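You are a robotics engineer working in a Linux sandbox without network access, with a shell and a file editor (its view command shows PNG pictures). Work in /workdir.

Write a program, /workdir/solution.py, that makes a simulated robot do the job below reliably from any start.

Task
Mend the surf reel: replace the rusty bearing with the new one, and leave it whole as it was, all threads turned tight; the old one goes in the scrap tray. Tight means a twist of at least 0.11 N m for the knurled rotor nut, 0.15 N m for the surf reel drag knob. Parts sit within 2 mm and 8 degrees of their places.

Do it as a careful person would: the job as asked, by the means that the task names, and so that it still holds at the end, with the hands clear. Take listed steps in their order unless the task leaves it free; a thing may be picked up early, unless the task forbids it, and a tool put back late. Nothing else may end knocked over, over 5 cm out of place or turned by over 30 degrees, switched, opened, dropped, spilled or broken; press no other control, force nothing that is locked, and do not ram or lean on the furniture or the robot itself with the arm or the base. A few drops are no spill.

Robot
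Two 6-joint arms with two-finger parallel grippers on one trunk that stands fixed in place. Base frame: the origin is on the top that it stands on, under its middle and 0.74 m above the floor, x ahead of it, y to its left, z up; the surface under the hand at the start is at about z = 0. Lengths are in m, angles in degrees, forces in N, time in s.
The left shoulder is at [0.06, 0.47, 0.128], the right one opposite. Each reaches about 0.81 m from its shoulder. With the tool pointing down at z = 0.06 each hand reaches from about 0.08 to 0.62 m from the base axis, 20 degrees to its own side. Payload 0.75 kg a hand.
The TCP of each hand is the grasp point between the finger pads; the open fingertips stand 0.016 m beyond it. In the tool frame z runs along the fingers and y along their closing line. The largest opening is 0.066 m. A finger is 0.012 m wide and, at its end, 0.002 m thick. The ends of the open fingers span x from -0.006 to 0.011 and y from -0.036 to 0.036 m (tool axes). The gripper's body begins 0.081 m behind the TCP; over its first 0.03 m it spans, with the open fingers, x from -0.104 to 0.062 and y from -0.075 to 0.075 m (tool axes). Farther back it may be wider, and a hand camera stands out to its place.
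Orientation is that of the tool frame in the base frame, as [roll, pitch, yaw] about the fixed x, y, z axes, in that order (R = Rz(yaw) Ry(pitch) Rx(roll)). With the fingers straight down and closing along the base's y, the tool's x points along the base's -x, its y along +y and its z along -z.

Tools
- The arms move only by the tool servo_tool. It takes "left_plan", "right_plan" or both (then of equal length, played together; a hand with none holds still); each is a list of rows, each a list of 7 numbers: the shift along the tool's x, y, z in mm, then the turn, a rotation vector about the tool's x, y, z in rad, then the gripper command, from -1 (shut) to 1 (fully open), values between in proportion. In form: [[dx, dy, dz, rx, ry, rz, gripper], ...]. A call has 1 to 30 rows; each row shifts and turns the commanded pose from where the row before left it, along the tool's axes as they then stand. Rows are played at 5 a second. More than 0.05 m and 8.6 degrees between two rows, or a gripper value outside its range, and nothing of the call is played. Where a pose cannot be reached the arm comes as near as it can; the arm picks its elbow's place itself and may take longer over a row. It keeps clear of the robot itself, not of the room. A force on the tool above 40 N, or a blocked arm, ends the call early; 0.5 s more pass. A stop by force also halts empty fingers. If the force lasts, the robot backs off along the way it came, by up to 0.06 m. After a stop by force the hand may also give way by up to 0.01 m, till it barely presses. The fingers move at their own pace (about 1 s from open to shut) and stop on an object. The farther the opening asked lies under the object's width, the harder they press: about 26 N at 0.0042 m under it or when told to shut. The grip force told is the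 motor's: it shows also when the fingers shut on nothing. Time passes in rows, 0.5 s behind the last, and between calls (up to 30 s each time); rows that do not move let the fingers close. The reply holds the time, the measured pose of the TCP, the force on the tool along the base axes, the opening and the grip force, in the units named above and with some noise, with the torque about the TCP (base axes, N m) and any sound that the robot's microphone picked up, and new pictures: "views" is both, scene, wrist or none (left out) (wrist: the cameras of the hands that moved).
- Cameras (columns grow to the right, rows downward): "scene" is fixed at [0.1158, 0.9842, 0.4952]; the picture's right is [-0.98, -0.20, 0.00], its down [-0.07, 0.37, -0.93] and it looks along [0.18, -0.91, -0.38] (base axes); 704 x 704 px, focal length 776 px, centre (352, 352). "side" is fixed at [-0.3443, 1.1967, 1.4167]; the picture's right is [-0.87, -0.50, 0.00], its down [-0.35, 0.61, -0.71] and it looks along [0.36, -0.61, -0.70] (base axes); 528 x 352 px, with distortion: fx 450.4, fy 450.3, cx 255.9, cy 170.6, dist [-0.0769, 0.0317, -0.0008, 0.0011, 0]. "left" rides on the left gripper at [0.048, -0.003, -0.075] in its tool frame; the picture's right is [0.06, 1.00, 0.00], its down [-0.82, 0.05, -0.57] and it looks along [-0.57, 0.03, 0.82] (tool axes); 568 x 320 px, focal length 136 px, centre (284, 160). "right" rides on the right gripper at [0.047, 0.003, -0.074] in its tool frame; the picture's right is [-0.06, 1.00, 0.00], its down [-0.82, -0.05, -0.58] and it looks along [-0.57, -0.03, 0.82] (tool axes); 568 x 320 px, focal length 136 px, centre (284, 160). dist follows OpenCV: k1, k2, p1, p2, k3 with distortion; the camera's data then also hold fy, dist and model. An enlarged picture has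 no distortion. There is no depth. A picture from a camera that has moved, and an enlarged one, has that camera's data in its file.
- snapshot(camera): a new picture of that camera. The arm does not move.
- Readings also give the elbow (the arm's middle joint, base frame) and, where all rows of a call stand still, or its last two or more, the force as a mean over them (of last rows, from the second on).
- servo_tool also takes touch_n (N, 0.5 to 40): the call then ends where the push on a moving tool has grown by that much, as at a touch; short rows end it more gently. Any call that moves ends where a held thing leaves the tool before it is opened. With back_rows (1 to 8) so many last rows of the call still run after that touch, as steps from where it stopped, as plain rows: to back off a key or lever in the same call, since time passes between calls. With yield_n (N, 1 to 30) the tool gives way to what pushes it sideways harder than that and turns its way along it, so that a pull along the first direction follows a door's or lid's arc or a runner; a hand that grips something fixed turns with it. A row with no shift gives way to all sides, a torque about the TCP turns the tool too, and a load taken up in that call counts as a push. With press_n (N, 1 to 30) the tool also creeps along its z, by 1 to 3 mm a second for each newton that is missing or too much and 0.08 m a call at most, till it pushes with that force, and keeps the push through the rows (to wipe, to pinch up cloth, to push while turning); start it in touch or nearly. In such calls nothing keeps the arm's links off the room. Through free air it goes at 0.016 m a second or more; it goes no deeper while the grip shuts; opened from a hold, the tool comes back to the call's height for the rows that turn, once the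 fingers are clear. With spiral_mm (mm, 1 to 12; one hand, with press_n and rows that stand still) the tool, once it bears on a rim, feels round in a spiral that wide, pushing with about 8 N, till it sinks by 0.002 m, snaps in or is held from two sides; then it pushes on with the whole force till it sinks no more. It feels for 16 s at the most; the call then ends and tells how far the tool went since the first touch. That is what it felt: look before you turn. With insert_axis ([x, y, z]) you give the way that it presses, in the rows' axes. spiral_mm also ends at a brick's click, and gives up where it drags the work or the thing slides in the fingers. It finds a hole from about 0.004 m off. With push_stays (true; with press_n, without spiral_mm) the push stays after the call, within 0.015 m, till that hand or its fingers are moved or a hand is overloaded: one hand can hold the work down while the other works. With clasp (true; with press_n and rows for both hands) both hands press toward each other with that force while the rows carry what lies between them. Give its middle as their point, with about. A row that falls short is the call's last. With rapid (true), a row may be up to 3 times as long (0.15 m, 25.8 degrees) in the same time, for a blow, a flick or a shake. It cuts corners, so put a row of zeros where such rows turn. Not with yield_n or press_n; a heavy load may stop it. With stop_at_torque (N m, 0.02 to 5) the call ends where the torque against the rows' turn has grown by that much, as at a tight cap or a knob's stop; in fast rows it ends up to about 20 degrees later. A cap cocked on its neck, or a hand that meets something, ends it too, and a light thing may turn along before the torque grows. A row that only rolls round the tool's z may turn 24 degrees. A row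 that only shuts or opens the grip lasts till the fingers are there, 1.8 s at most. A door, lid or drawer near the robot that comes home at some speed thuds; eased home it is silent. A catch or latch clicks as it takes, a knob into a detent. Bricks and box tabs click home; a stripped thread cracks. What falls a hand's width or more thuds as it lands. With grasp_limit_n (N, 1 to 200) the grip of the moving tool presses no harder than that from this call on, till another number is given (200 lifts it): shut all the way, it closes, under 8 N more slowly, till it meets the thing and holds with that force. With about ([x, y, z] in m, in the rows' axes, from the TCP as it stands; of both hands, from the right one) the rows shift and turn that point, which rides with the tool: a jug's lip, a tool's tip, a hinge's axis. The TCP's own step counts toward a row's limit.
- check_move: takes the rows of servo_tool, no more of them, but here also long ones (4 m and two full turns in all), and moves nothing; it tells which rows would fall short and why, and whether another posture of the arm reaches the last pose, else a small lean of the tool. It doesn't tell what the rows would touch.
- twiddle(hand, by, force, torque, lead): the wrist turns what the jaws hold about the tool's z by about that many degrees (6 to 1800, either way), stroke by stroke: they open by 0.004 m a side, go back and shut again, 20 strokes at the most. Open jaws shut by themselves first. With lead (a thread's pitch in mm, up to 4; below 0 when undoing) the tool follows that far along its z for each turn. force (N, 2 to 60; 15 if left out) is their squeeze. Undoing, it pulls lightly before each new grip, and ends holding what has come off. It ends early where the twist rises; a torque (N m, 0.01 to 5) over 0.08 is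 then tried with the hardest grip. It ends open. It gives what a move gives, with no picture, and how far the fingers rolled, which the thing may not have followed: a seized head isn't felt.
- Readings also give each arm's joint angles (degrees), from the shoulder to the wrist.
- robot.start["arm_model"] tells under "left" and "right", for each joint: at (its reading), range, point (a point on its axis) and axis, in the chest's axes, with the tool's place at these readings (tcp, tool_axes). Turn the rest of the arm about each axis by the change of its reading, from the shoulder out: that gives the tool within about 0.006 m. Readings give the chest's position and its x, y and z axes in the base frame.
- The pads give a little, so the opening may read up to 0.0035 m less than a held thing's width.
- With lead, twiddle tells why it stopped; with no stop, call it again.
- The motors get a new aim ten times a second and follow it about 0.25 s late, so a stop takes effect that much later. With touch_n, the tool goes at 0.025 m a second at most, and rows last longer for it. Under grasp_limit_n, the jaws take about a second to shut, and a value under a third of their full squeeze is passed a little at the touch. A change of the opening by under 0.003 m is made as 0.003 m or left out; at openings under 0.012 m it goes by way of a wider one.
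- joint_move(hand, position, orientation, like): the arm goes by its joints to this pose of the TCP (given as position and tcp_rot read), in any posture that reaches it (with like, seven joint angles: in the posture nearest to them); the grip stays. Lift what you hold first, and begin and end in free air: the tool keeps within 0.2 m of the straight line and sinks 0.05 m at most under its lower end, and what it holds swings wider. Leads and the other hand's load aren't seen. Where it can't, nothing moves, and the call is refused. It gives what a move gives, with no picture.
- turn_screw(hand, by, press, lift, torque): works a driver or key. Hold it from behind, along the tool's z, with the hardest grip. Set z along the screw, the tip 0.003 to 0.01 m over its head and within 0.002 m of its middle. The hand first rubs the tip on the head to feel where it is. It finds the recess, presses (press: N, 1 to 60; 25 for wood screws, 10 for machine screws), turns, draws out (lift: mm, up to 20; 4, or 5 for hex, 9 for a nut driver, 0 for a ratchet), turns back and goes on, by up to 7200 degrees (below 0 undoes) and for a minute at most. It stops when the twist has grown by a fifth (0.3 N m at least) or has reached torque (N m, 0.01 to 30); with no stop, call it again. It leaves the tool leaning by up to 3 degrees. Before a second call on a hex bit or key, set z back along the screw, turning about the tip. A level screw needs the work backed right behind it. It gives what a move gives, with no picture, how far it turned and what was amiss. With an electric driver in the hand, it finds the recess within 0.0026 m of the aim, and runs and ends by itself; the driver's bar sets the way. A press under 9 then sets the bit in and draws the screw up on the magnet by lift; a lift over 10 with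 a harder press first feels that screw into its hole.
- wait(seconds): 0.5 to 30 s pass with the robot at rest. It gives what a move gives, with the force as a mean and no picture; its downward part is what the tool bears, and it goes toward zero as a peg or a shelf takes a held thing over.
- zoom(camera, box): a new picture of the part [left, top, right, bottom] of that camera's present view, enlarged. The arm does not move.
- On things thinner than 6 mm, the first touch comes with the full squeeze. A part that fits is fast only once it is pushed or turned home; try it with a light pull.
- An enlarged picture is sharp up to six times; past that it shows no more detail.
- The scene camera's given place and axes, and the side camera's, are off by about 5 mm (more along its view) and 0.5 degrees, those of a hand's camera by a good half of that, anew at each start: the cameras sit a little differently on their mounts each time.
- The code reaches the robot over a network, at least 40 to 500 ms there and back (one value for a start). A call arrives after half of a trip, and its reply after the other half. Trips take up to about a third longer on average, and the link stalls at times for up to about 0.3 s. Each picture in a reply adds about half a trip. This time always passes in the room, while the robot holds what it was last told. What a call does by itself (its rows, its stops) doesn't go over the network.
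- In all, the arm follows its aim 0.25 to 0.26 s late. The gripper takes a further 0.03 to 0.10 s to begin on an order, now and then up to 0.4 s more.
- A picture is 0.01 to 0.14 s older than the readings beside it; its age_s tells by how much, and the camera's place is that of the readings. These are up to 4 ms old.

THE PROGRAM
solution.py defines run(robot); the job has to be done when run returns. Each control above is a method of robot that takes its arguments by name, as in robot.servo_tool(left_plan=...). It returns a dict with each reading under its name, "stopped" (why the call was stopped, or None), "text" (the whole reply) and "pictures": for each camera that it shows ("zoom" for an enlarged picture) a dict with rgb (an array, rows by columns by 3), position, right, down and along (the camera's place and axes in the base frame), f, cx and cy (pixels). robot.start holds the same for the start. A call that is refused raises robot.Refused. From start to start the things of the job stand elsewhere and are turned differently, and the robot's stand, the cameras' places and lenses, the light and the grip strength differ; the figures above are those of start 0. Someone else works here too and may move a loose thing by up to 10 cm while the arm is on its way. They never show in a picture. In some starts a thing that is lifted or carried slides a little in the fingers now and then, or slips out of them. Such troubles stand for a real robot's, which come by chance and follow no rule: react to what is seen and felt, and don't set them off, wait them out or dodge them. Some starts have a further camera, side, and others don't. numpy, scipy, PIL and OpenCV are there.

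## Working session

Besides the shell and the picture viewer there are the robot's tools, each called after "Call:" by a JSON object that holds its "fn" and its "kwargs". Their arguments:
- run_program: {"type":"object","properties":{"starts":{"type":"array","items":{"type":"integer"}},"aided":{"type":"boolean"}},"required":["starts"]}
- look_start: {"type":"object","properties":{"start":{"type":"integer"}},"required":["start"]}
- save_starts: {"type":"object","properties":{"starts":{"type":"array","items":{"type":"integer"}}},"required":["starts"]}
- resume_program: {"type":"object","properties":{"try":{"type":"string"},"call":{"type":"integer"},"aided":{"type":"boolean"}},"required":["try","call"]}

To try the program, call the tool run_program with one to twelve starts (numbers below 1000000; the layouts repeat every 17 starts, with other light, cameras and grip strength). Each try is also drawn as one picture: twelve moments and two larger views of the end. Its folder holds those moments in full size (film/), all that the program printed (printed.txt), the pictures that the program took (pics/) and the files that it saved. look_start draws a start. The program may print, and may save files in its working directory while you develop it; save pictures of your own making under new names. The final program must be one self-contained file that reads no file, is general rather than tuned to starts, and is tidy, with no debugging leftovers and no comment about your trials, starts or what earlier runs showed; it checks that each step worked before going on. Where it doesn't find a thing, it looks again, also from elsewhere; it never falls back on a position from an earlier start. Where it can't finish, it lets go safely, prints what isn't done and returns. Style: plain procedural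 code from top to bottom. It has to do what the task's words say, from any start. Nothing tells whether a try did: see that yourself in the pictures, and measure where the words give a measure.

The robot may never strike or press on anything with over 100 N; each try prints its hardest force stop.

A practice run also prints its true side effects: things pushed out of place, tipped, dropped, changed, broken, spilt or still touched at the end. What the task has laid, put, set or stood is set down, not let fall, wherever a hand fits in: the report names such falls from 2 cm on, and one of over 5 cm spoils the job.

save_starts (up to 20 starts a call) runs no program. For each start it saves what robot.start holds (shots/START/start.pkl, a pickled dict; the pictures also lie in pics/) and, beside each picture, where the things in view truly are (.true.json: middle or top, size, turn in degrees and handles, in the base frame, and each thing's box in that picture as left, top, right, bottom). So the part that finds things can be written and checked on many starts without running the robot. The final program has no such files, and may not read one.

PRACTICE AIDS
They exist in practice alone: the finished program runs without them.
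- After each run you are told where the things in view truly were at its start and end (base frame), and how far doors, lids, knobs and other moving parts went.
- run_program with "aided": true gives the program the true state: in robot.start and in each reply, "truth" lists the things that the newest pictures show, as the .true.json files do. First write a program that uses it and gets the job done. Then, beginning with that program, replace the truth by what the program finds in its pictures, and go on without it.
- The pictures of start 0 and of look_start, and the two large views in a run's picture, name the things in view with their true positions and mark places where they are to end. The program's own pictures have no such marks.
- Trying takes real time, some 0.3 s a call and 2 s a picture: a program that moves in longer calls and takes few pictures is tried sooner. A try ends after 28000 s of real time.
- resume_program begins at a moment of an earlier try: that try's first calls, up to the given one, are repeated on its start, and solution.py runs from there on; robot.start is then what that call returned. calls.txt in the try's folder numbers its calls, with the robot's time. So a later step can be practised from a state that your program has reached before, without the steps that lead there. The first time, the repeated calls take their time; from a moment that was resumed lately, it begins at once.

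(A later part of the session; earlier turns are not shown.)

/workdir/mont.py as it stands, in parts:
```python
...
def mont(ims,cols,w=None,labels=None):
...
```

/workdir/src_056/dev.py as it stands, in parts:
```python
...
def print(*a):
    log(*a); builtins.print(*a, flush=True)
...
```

Call:
{"fn": "run_program", "kwargs": {"starts": [1000,1001,1002,1003,1004,1005,1006,1007,1008,1009,1010,1011]}}

```text
start 1000: the program ran to its end; ended at 1800 s after 1137 calls; force stops 0; side effects: none; picture: runs/057_start1000/film.png
truly, at the start (base frame, m): new bearing middle [0.11, -0.193, 0.005], turned 26.0 degrees; reel rotor middle [0.175, 0.02, 0.114], turned -90.0 degrees; surf reel spool middle [0.19, 0.02, 0.141], turned -90.0 degrees; surf reel drag knob middle [0.19, 0.02, 0.169], turned -90.0 degrees; scrap top [0.19, 0.21, 0.004], turned -90.0 degrees; leaflet middle [0.402, 0.313, 0.133], turned -93.0 degrees; scrap tray middle [0.19, 0.21, 0.012], turned -90.0 degrees
truly, at the end (base frame, m): new bearing middle [0.19, 0.02, 0.086], turned 80.0 degrees; reel rotor middle [0.176, 0.021, 0.114], turned -94.0 degrees; surf reel spool middle [0.189, 0.021, 0.141], turned 167.0 degrees; surf reel drag knob middle [0.19, 0.02, 0.169], turned -68.0 degrees; rusty bearing middle [0.183, 0.211, 0.009], turned 171.0 degrees; scrap top [0.19, 0.21, 0.004], turned -90.0 degrees; leaflet middle [0.402, 0.313, 0.133], turned -93.0 degrees; scrap tray middle [0.19, 0.21, 0.012], turned -90.0 degrees
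Trying again: stopped in row 5 (right hand): the held thing left the tool; the commanded pose is now the measured one
Trying again: the new bearing is not where it was
Trying again: stopped in row 5 (right hand): the held thing left the tool; the commanded pose is now the measured one
The reel is mended.

start 1001: the program ran to its end; ended at 1544 s after 1170 calls; force stops 0; side effects: none; picture: runs/057_start1001/film.png
truly, at the start (base frame, m): new bearing middle [0.196, -0.172, 0.005], turned -51.0 degrees; reel rotor middle [0.175, 0.02, 0.114], turned -90.0 degrees; surf reel spool middle [0.19, 0.02, 0.141], turned -90.0 degrees; surf reel drag knob middle [0.19, 0.02, 0.169], turned -90.0 degrees; scrap top [0.19, 0.21, 0.004], turned -90.0 degrees; scrap tray middle [0.19, 0.21, 0.012], turned -90.0 degrees; leaflet middle [0.414, 0.419, 0.133], turned -107.0 degrees
truly, at the end (base frame, m): new bearing middle [0.19, 0.02, 0.086], turned -37.0 degrees; reel rotor middle [0.175, 0.021, 0.114], turned -91.0 degrees; surf reel spool middle [0.19, 0.02, 0.141], turned 160.0 degrees; surf reel drag knob middle [0.19, 0.02, 0.169], turned 113.0 degrees; scrap top [0.19, 0.21, 0.004], turned -90.0 degrees; leaflet middle [0.414, 0.419, 0.133], turned -107.0 degrees; scrap tray middle [0.19, 0.21, 0.012], turned -90.0 degrees
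Trying again: the rotor does not go over the shaft
Trying again: the shim washer has slid in the fingers
The reel is mended.

start 1002: the program ran to its end; ended at 1409 s after 1101 calls; force stops 0; side effects: none; picture: runs/057_start1002/film.png
truly, at the start (base frame, m): new bearing middle [0.122, -0.269, 0.005], turned 77.0 degrees; reel rotor middle [0.175, -0.03, 0.114], turned -90.0 degrees; surf reel spool middle [0.19, -0.03, 0.141], turned -90.0 degrees; surf reel drag knob middle [0.19, -0.03, 0.169], turned -90.0 degrees; scrap top [0.19, 0.16, 0.004], turned -90.0 degrees; leaflet middle [0.439, 0.343, 0.133], turned -92.0 degrees; yellow ferrule cap middle [0.245, 0.71, 0.009], turned 90.0 degrees; winding check middle [0.145, 0.71, 0.005], turned -90.0 degrees; tapered fore grip middle [0.275, 0.78, 0.017], turned -90.0 degrees
truly, at the end (base frame, m): new bearing middle [0.19, -0.03, 0.086], turned 73.0 degrees; reel rotor middle [0.176, -0.031, 0.114], turned -84.0 degrees; surf reel spool middle [0.189, -0.03, 0.141], turned 169.0 degrees; surf reel drag knob middle [0.19, -0.03, 0.169], turned 115.0 degrees; rusty bearing middle [0.189, 0.166, 0.009], turned -176.0 degrees; scrap top [0.19, 0.159, 0.004], turned -90.0 degrees; leaflet middle [0.439, 0.343, 0.133], turned -92.0 degrees; yellow ferrule cap middle [0.245, 0.71, 0.009], turned 90.0 degrees
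Trying again: the drag knob has slid in the fingers
Trying again: stopped in row 6 (right hand): the held thing left the tool; the commanded pose is now the measured one
The reel is mended.

start 1003: the program ran to its end; ended at 1516 s after 1104 calls; force stops 0; side effects: none; picture: runs/057_start1003/film.png
truly, at the start (base frame, m): new bearing middle [0.229, -0.115, 0.005], turned 141.0 degrees; reel rotor middle [0.225, 0.02, 0.114], turned -90.0 degrees; surf reel spool middle [0.24, 0.02, 0.141], turned -90.0 degrees; surf reel drag knob middle [0.24, 0.02, 0.169], turned -90.0 degrees; scrap top [0.24, 0.21, 0.004], turned -90.0 degrees; scrap tray middle [0.24, 0.21, 0.012], turned -90.0 degrees; leaflet middle [0.529, 0.33, 0.133], turned -96.0 degrees
truly, at the end (base frame, m): new bearing middle [0.24, 0.02, 0.086], turned 96.0 degrees; reel rotor middle [0.225, 0.02, 0.114], turned -90.0 degrees; surf reel spool middle [0.24, 0.02, 0.141], turned 156.0 degrees; surf reel drag knob middle [0.24, 0.02, 0.169], turned -1.0 degrees; leaflet middle [0.529, 0.33, 0.133], turned -96.0 degrees; scrap tray middle [0.24, 0.21, 0.012], turned -90.0 degrees
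Trying again: stopped in row 1 (left hand): the held thing left the tool; the commanded pose is now the measured one
The reel is mended.

start 1004: the program ran to its end; ended at 1584 s after 1055 calls; force stops 0; side effects: none; picture: runs/057_start1004/film.png
truly, at the start (base frame, m): new bearing middle [0.482, -0.169, 0.005], turned 61.0 degrees; reel rotor middle [0.275, -0.18, 0.114], turned -90.0 degrees; surf reel spool middle [0.29, -0.18, 0.141], turned -90.0 degrees; surf reel drag knob middle [0.29, -0.18, 0.169], turned -90.0 degrees; scrap top [0.29, 0.01, 0.004], turned -90.0 degrees; yellow ferrule cap middle [0.345, 0.56, 0.009], turned 90.0 degrees; winding check middle [0.245, 0.56, 0.005], turned -90.0 degrees; tapered fore grip middle [0.375, 0.63, 0.017], turned -90.0 degrees; red lock nut middle [0.245, 0.63, 0.007], turned 90.0 degrees; reel seat middle [0.375, 0.7, 0.037], turned -90.0 degrees; scrap tray middle [0.29, 0.01, 0.012], turned -90.0 degrees
truly, at the end (base frame, m): new bearing middle [0.29, -0.18, 0.086], turned 157.0 degrees; reel rotor middle [0.275, -0.18, 0.114], turned -91.0 degrees; surf reel spool middle [0.29, -0.18, 0.141], turned 143.0 degrees; surf reel drag knob middle [0.29, -0.18, 0.169], turned 112.0 degrees; rusty bearing middle [0.29, 0.017, 0.009], turned -2.0 degrees; scrap top [0.291, 0.011, 0.004], turned -90.0 degrees; yellow ferrule cap middle [0.345, 0.56, 0.009], turned 90.0 degrees; winding check middle [0.245, 0.56, 0.005], turned -90.0 degrees; tapered fore grip middle [0.375, 0.63, 0.017], turned -90.0 degrees; red lock nut middle [0.245, 0.63, 0.007], turned 90.0 degrees; reel seat middle [0.375, 0.7, 0.037], turned -90.0 degrees
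The reel is mended.

start 1005: the program ran to its end; ended at 1396 s after 1086 calls; force stops 0; side effects: none; picture: runs/057_start1005/film.png
truly, at the start (base frame, m): new bearing middle [0.253, -0.124, 0.005], turned 154.0 degrees; reel rotor middle [0.225, 0.02, 0.114], turned -90.0 degrees; surf reel spool middle [0.24, 0.02, 0.141], turned -90.0 degrees; surf reel drag knob middle [0.24, 0.02, 0.169], turned -90.0 degrees; scrap top [0.24, 0.21, 0.004], turned -90.0 degrees; scrap tray middle [0.24, 0.21, 0.012], turned -90.0 degrees; leaflet middle [0.496, 0.337, 0.133], turned -93.0 degrees
truly, at the end (base frame, m): new bearing middle [0.24, 0.02, 0.086], turned 135.0 degrees; reel rotor middle [0.225, 0.021, 0.114], turned -92.0 degrees; surf reel spool middle [0.241, 0.02, 0.141], turned 172.0 degrees; surf reel drag knob middle [0.24, 0.02, 0.169], turned 119.0 degrees; rusty bearing middle [0.238, 0.211, 0.009], turned -177.0 degrees; scrap top [0.24, 0.209, 0.004], turned -90.0 degrees; leaflet middle [0.496, 0.337, 0.133], turned -93.0 degrees; scrap tray middle [0.24, 0.209, 0.012], turned -90.0 degrees
The reel is mended.

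start 1006: the program ran to its end; ended at 1263 s after 1007 calls; force stops 0; side effects: none; picture: runs/057_start1006/film.png
truly, at the start (base frame, m): new bearing middle [0.354, -0.172, 0.005], turned 168.0 degrees; reel rotor middle [0.275, -0.08, 0.114], turned -90.0 degrees; surf reel spool middle [0.29, -0.08, 0.141], turned -90.0 degrees; surf reel drag knob middle [0.29, -0.08, 0.169], turned -90.0 degrees; scrap top [0.29, 0.11, 0.004], turned -90.0 degrees; yellow ferrule cap middle [0.345, 0.66, 0.009], turned 90.0 degrees; winding check middle [0.245, 0.66, 0.005], turned -90.0 degrees; tapered fore grip middle [0.375, 0.73, 0.017], turned -90.0 degrees; red lock nut middle [0.245, 0.73, 0.007], turned 90.0 degrees; scrap tray middle [0.29, 0.11, 0.012], turned -90.0 degrees
truly, at the end (base frame, m): new bearing middle [0.29, -0.079, 0.086], turned -23.0 degrees; reel rotor middle [0.275, -0.08, 0.114], turned -92.0 degrees; surf reel spool middle [0.29, -0.08, 0.141], turned 165.0 degrees; surf reel drag knob middle [0.29, -0.08, 0.169], turned 97.0 degrees; rusty bearing middle [0.282, 0.112, 0.009], turned 26.0 degrees; scrap top [0.29, 0.11, 0.004], turned -90.0 degrees; yellow ferrule cap middle [0.345, 0.66, 0.009], turned 90.0 degrees; winding check middle [0.245, 0.66, 0.005], turned -90.0 degrees; tapered fore grip middle [0.375, 0.73, 0.017], turned -90.0 degrees; red lock nut middle [0.245, 0.73, 0.007], turned 90.0 degrees
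The reel is mended.

start 1007: the program ran to its end; ended at 1314 s after 1017 calls; force stops 0; side effects: none; picture: runs/057_start1007/film.png
truly, at the start (base frame, m): new bearing middle [0.34, 0.004, 0.005], turned -77.0 degrees; reel rotor middle [0.275, -0.08, 0.114], turned -90.0 degrees; surf reel spool middle [0.29, -0.08, 0.141], turned -90.0 degrees; surf reel drag knob middle [0.29, -0.08, 0.169], turned -90.0 degrees; scrap top [0.29, 0.11, 0.004], turned -90.0 degrees; scrap tray middle [0.29, 0.11, 0.012], turned -90.0 degrees; leaflet middle [0.589, 0.15, 0.133], turned -95.0 degrees
truly, at the end (base frame, m): new bearing middle [0.29, -0.08, 0.086], turned -79.0 degrees; reel rotor middle [0.276, -0.079, 0.114], turned -91.0 degrees; surf reel spool middle [0.29, -0.08, 0.141], turned -41.0 degrees; surf reel drag knob middle [0.29, -0.08, 0.169], turned 118.0 degrees; scrap top [0.292, 0.108, 0.004], turned -90.0 degrees; yellow ferrule cap middle [0.345, 0.66, 0.009], turned 90.0 degrees; winding check middle [0.245, 0.66, 0.005], turned -90.0 degrees; tapered fore grip middle [0.375, 0.73, 0.017], turned -90.0 degrees; red lock nut middle [0.245, 0.73, 0.007], turned 90.0 degrees
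Trying again: the spool is not where it was
The reel is mended.

start 1008: the program ran to its end; ended at 1444 s after 1108 calls; force stops 0; side effects: none; picture: runs/057_start1008/film.png
truly, at the start (base frame, m): new bearing middle [0.367, -0.12, 0.005], turned -133.0 degrees; reel rotor middle [0.225, 0.02, 0.114], turned -90.0 degrees; surf reel spool middle [0.24, 0.02, 0.141], turned -90.0 degrees; surf reel drag knob middle [0.24, 0.02, 0.169], turned -90.0 degrees; scrap top [0.24, 0.21, 0.004], turned -90.0 degrees; scrap tray middle [0.24, 0.21, 0.012], turned -90.0 degrees; leaflet middle [0.513, 0.241, 0.133], turned -73.0 degrees
truly, at the end (base frame, m): reel rotor middle [0.225, 0.021, 0.114], turned -92.0 degrees; surf reel spool middle [0.241, 0.02, 0.141], turned 161.0 degrees; surf reel drag knob middle [0.24, 0.02, 0.169], turned 113.0 degrees; rusty bearing middle [0.242, 0.219, 0.009], turned -179.0 degrees; scrap top [0.24, 0.214, 0.004], turned -90.0 degrees; leaflet middle [0.513, 0.241, 0.133], turned -73.0 degrees; scrap tray middle [0.24, 0.214, 0.012], turned -90.0 degrees
The reel is mended.

start 1009: the program ran to its end; ended at 1584 s after 1124 calls; force stops 0; side effects: none; picture: runs/057_start1009/film.png
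truly, at the start (base frame, m): new bearing middle [0.116, -0.021, 0.005], turned 87.0 degrees; reel rotor middle [0.275, -0.08, 0.114], turned -90.0 degrees; surf reel spool middle [0.29, -0.08, 0.141], turned -90.0 degrees; surf reel drag knob middle [0.29, -0.08, 0.169], turned -90.0 degrees; scrap top [0.29, 0.11, 0.004], turned -90.0 degrees; yellow ferrule cap middle [0.345, 0.66, 0.009], turned 90.0 degrees; winding check middle [0.245, 0.66, 0.005], turned -90.0 degrees; scrap tray middle [0.29, 0.11, 0.012], turned -90.0 degrees; tapered fore grip middle [0.375, 0.73, 0.017], turned -90.0 degrees; red lock nut middle [0.245, 0.73, 0.007], turned 90.0 degrees; leaflet middle [0.547, 0.097, 0.133], turned -86.0 degrees
truly, at the end (base frame, m): new bearing middle [0.29, -0.079, 0.086], turned 97.0 degrees; reel rotor middle [0.275, -0.08, 0.114], turned -88.0 degrees; surf reel spool middle [0.291, -0.08, 0.141], turned -59.0 degrees; surf reel drag knob middle [0.29, -0.08, 0.169], turned 112.0 degrees; rusty bearing middle [0.292, 0.11, 0.009], turned -90.0 degrees; scrap top [0.29, 0.111, 0.004], turned -90.0 degrees; yellow ferrule cap middle [0.345, 0.66, 0.009], turned 90.0 degrees; winding check middle [0.245, 0.66, 0.005], turned -90.0 degrees; tapered fore grip middle [0.375, 0.73, 0.017], turned -90.0 degrees; red lock nut middle [0.245, 0.73, 0.007], turned 90.0 degrees
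Trying again: stopped in row 5 (right hand): the held thing left the tool; the commanded pose is now the measured one
Trying again: stopped in row 6 (right hand): the held thing left the tool; the commanded pose is now the measured one
The reel is mended.

start 1010: the program ran to its end; ended at 1390 s after 1054 calls; force stops 0; side effects: none; picture: runs/057_start1010/film.png
truly, at the start (base frame, m): new bearing middle [0.425, -0.065, 0.005], turned 69.0 degrees; reel rotor middle [0.275, 0.02, 0.114], turned -90.0 degrees; surf reel spool middle [0.29, 0.02, 0.141], turned -90.0 degrees; surf reel drag knob middle [0.29, 0.02, 0.169], turned -90.0 degrees; scrap top [0.29, 0.21, 0.004], turned -90.0 degrees; scrap tray middle [0.29, 0.21, 0.012], turned -90.0 degrees; leaflet middle [0.508, 0.323, 0.133], turned -104.0 degrees
truly, at the end (base frame, m): new bearing middle [0.29, 0.02, 0.086], turned 23.0 degrees; reel rotor middle [0.275, 0.021, 0.114], turned -92.0 degrees; surf reel spool middle [0.291, 0.02, 0.141], turned 162.0 degrees; surf reel drag knob middle [0.29, 0.02, 0.169], turned 99.0 degrees; rusty bearing middle [0.286, 0.209, 0.009], turned -172.0 degrees; scrap top [0.291, 0.209, 0.004], turned -90.0 degrees; leaflet middle [0.508, 0.323, 0.133], turned -104.0 degrees; scrap tray middle [0.291, 0.209, 0.012], turned -90.0 degrees
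The reel is mended.

start 1011: the program ran to its end; ended at 1398 s after 1077 calls; force stops 0; side effects: none; picture: runs/057_start1011/film.png
truly, at the start (base frame, m): new bearing middle [0.172, -0.167, 0.005], turned 144.0 degrees; reel rotor middle [0.175, -0.08, 0.114], turned -90.0 degrees; surf reel spool middle [0.19, -0.08, 0.141], turned -90.0 degrees; surf reel drag knob middle [0.19, -0.08, 0.169], turned -90.0 degrees; scrap top [0.19, 0.11, 0.004], turned -90.0 degrees; yellow ferrule cap middle [0.245, 0.66, 0.009], turned 90.0 degrees; winding check middle [0.145, 0.66, 0.005], turned -90.0 degrees; tapered fore grip middle [0.275, 0.73, 0.017], turned -90.0 degrees; leaflet middle [0.505, 0.203, 0.133], turned -88.0 degrees; red lock nut middle [0.145, 0.73, 0.007], turned 90.0 degrees; reel seat middle [0.275, 0.8, 0.037], turned -90.0 degrees
truly, at the end (base frame, m): new bearing middle [0.19, -0.079, 0.086], turned -60.0 degrees; reel rotor middle [0.175, -0.081, 0.114], turned -87.0 degrees; surf reel spool middle [0.191, -0.08, 0.141], turned 167.0 degrees; surf reel drag knob middle [0.19, -0.08, 0.169], turned 74.0 degrees; rusty bearing middle [0.185, 0.104, 0.009], turned 154.0 degrees; scrap top [0.19, 0.106, 0.004], turned -90.0 degrees; leaflet middle [0.505, 0.203, 0.133], turned -88.0 degrees; yellow ferrule cap middle [0.245, 0.66, 0.009], turned 90.0 degrees; winding check middle [0.145, 0.66, 0.005], turned -90.0 degrees; tapered fore grip middle [0.275, 0.73, 0.017], turned -90.0 degrees
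Trying again: stopped in row 7 (right hand): the held thing left the tool; the commanded pose is now the measured one
Trying again: stopped in row 12 (right hand): the held thing left the tool; the commanded pose is now the measured one
Trying again: stopped in row 5 (right hand): the held thing left the tool; the commanded pose is now the measured one
The reel is mended.
```

```bash
cd /workdir; ls runs/057_start1001 runs/057_start1001/film; ls runs/057_start1001/pics | tail -8; ls runs/057_start1001/pics | wc -l; cat mont.py | head -20
```

```text
runs/057_start1001:
calls.txt
film
film.png
pics
printed.txt
solution.py

runs/057_start1001/film:
00_0s.png
01_54s.png
02_101s.png
03_161s.png
04_248s.png
05_384s.png
06_535s.png
07_701s.png
08_864s.png
09_1064s.png
10_1311s.png
11_1544s.png
955_zoom.json
955_zoom.png
982_zoom.json
982_zoom.png
988_zoom.json
988_zoom.png
996_zoom.json
996_zoom.png
164
import sys,cv2,numpy as np
def mont(ims,cols,w=None,labels=None):
    if w: ims=[cv2.resize(i,(w,int(round(i.shape[0]*w/i.shape[1]))),interpolation=cv2.INTER_AREA if w<i.shape[1] else cv2.INTER_CUBIC) for i in ims]
    H=max(i.shape[0] for i in ims);W=max(i.shape[1] for i in ims)
    rows=(len(ims)+cols-1)//cols
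    o=np.zeros((rows*H,cols*W,3),np.uint8)
    for k,i in enumerate(ims):
        r,c=divmod(k,cols); i=i.copy()
        if labels: cv2.putText(i,str(labels[k]),(3,14),0,0.5,(0,255,255),1)
        o[r*H:r*H+i.shape[0],c*W:c*W+i.shape[1]]=i
    return o
if __name__=='__main__':
    out,cols,w=sys.argv[1],int(sys.argv[2]),int(sys.argv[3])
    fs=sys.argv[4:]
    cv2.imwrite(out,mont([cv2.imread(f) for f in fs],cols,w or None,['/'.join(f.split('/')[-3:]).replace('pics/','').replace('.png','') for f in fs]))
```

View /workdir/runs/057_start1003/film.png

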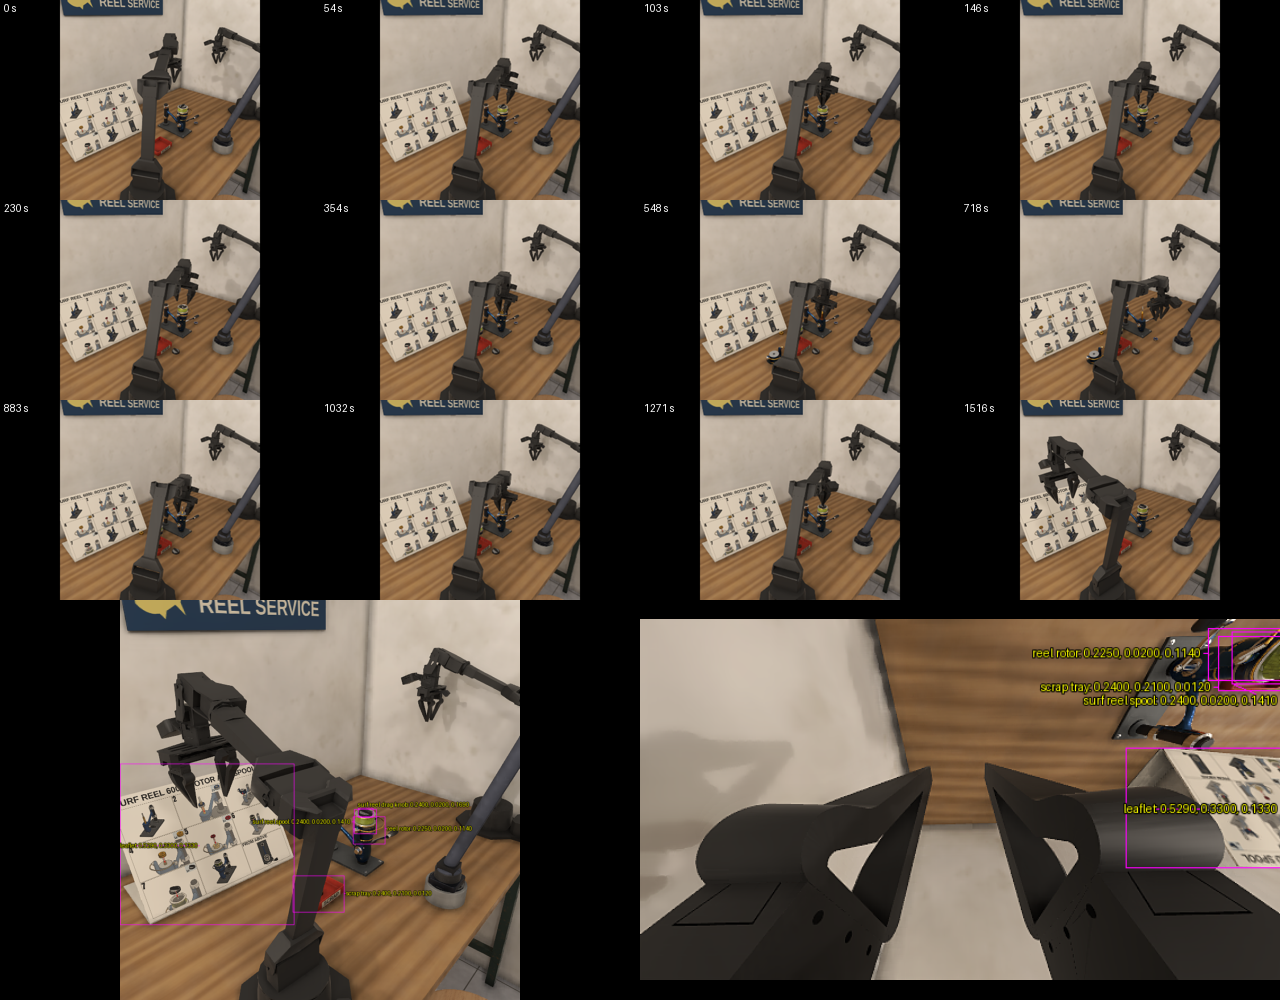

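```bash
cd /workdir && cat runs/057_start1003/pics/$(ls runs/057_start1003/pics | grep zoom.json | head -1); echo; sed -n 300,304p runs/057_start1003/calls.txt | cut -c1-200
cat > verify.py <<'E'
import sys, glob, json, os, cv2, numpy as np
from mont import mont
REEL = {0:(.24,.02),1:(.29,-.18),2:(.24,.02),3:(.29,-.08),4:(.29,-.08),6:(.29,-.08),5:(.24,.02),7:(.29,.02),9:(.29,.02),8:(.19,-.08),10:(.19,-.08),11:(.29,-.03),12:(.24,-.08),13:(.24,-.08),14:(.19,.02),15:(.19,.02),16:(.19,-.03)}
def pics(run):
    out = []
    for f in sorted(glob.glob('runs/%s/pics/*.png' % run), key=lambda f: int(os.path.basename(f).split('_')[0])):
        j = f[:-4] + '.json'
        if os.path.exists(j): out.append((int(os.path.basename(f).split('_')[0]), f, json.load(open(j))))
    return out
def proj(c, p):
    d = np.array(p) - c['position']; z = d @ c['along']
    return c['cx'] + c['f'] * (d @ c['right']) / z, c['cy'] + c['f'] * (d @ c['down']) / z, z
E
```

```text
{"position": [0.2539, -0.3666, 0.4144], "right": [0.0585, 0.9982, -0.0012], "down": [0.8136, -0.047, 0.5795], "along": [0.5785, -0.0349, -0.815], "f": 466.8, "cx": 287.4, "cy": 172.0, "age_s": 0.052}
300 452.5 s servo_tool
301 453.5 s servo_tool
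302 455.9 s servo_tool
303 458.1 s servo_tool
304 464.8 s servo_tool
```

```bash
cd /workdir && cat >> verify.py <<'E'
def crop(f, c, p, half):
    u, v, z = proj(c, p); k = c['f'] * half / z
    im = cv2.imread(f)
    M = np.array([[k / 100, 0, u - k], [0, k / 100, v - k]])
    return cv2.warpAffine(im, M, (200, 200), flags=cv2.WARP_INVERSE_MAP | cv2.INTER_CUBIC)
def tray_pics(run, s):
    x, y = REEL[s % 17]; p = [x, y + .19, .008]; out = []
    for n, f, c in pics(run):
        u, v, z = proj(c, p)
        if z > .03 and 20 < u < 548 and 20 < v < 300 and 0.35 < c['f'] / z * 0.001 < 8 and np.hypot(c['position'][0] - p[0], c['position'][1] - p[1]) < .2: out.append((n, f, c))
    return out, p
if __name__ == '__main__':
    R = sys.argv[1]; ims = []; labels = []
    for s in map(int, sys.argv[2:]):
        run = '%s_start%d' % (R, s); T, p = tray_pics(run, s)
        print(s, [t[0] for t in T])
        T = [t for t in T if 'zoom' in t[1] and t[2]['f'] > 140]
        n, f, c = T[-1]
        ims.append(crop(f, c, p, .08)); labels.append('%d #%d' % (s, n))
    cv2.imwrite('v.png', mont(ims, 6, None, labels))
E
python3 verify.py 057 $(seq 1000 1011)
```

```text
1000 [0, 54, 439, 452, 456]
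1001 [0, 55, 451, 465, 470]
1002 [44, 399, 427, 441, 445]
1003 [0, 31, 58, 65, 213, 418, 433, 437, 847]
1004 [34, 36, 37, 60, 61, 63, 65, 420, 435, 439]
1005 [0, 36, 62, 69, 203, 394, 407, 412, 818]
1006 [30, 366, 369, 381, 394, 396]
1007 [0, 37, 383, 385, 400, 412, 414]
1008 [0, 33, 74, 81, 223, 433, 448, 452, 868]
1009 [35, 37, 38, 39, 391, 393, 406, 418, 420]
1010 [0, 35, 57, 64, 204, 398, 413, 417, 796]
1011 [53, 388, 390, 405, 409]
```

View /workdir/v.png

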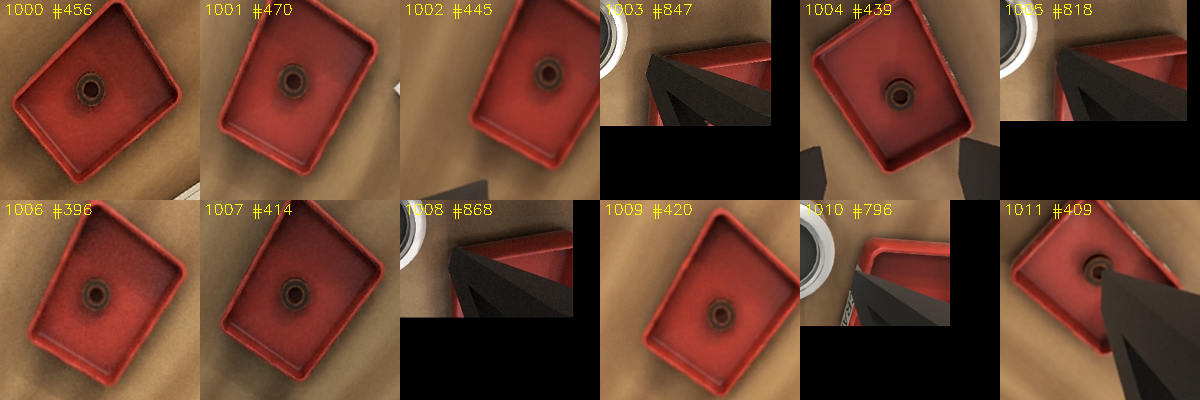

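```bash
cd /workdir && cat > verify2.py <<'E'
from verify import *
R = sys.argv[1]; ims = []; labels = []
for s in map(int, sys.argv[2:]):
    run = '%s_start%d' % (R, s); x, y = REEL[s % 17]
    T, p = tray_pics(run, s)
    P = pics(run)
    # the picture of the tray after the bearing was laid down
    T = [t for t in T if 'zoom' in t[1] and 300 < t[0] < 700]
    n0, f, c = T[-1]
    row = [(crop(f, c, p, .07), '%d #%d' % (s, n0))]
    at = [(n, f, c) for n, f, c in P if n > n0 and np.hypot(c['position'][0] - x, c['position'][1] - y) < .07 and .255 < c['position'][2] < .295]
    print(s, [(n, round(c['f'])) for n, f, c in at])
    for n, f, c in at[:11]:
        im = cv2.imread(f); row.append((im[:, 124:444], n))
    row += [(np.zeros((200, 200, 3), np.uint8), '')] * (12 - len(row))
    ims += [r[0] for r in row]; labels += [r[1] for r in row]
cv2.imwrite('v.png', mont(ims, 12, 130, labels))
E
python3 verify2.py 057 1001 1003 1007 1008 1000 1011
```

```text
1001 [(492, 728), (536, 767), (593, 450), (658, 297), (659, 341), (686, 686), (853, 816), (855, 299), (856, 344), (881, 767), (912, 807), (935, 791), (982, 430), (996, 574), (1230, 615), (1233, 341)]
1003 [(538, 728), (582, 808), (600, 445), (635, 285), (636, 338), (659, 693), (792, 808), (794, 288), (795, 341), (816, 807), (841, 808), (889, 472), (907, 587), (1163, 672), (1166, 341)]
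1007 [(443, 728), (493, 766), (543, 287), (544, 331), (568, 672), (739, 808), (741, 287), (742, 330), (768, 775), (788, 775), (848, 419), (864, 562), (1075, 590), (1078, 328)]
1008 [(518, 728), (574, 816), (649, 285), (650, 338), (669, 704), (806, 808), (808, 287), (809, 341), (836, 783), (862, 808), (916, 472), (936, 574), (1165, 680), (1168, 341)]
1000 [(492, 716), (548, 766), (616, 283), (617, 328), (670, 686), (808, 824), (814, 285), (815, 328), (838, 760), (862, 766), (913, 412), (974, 554), (1198, 596), (1203, 330)]
1011 [(495, 682), (549, 766), (609, 285), (610, 331), (640, 661), (757, 808), (759, 281), (760, 328), (764, 287), (765, 333), (776, 287), (777, 331), (799, 766), (830, 783), (875, 416), (897, 553), (1135, 582), (1138, 326)]
```

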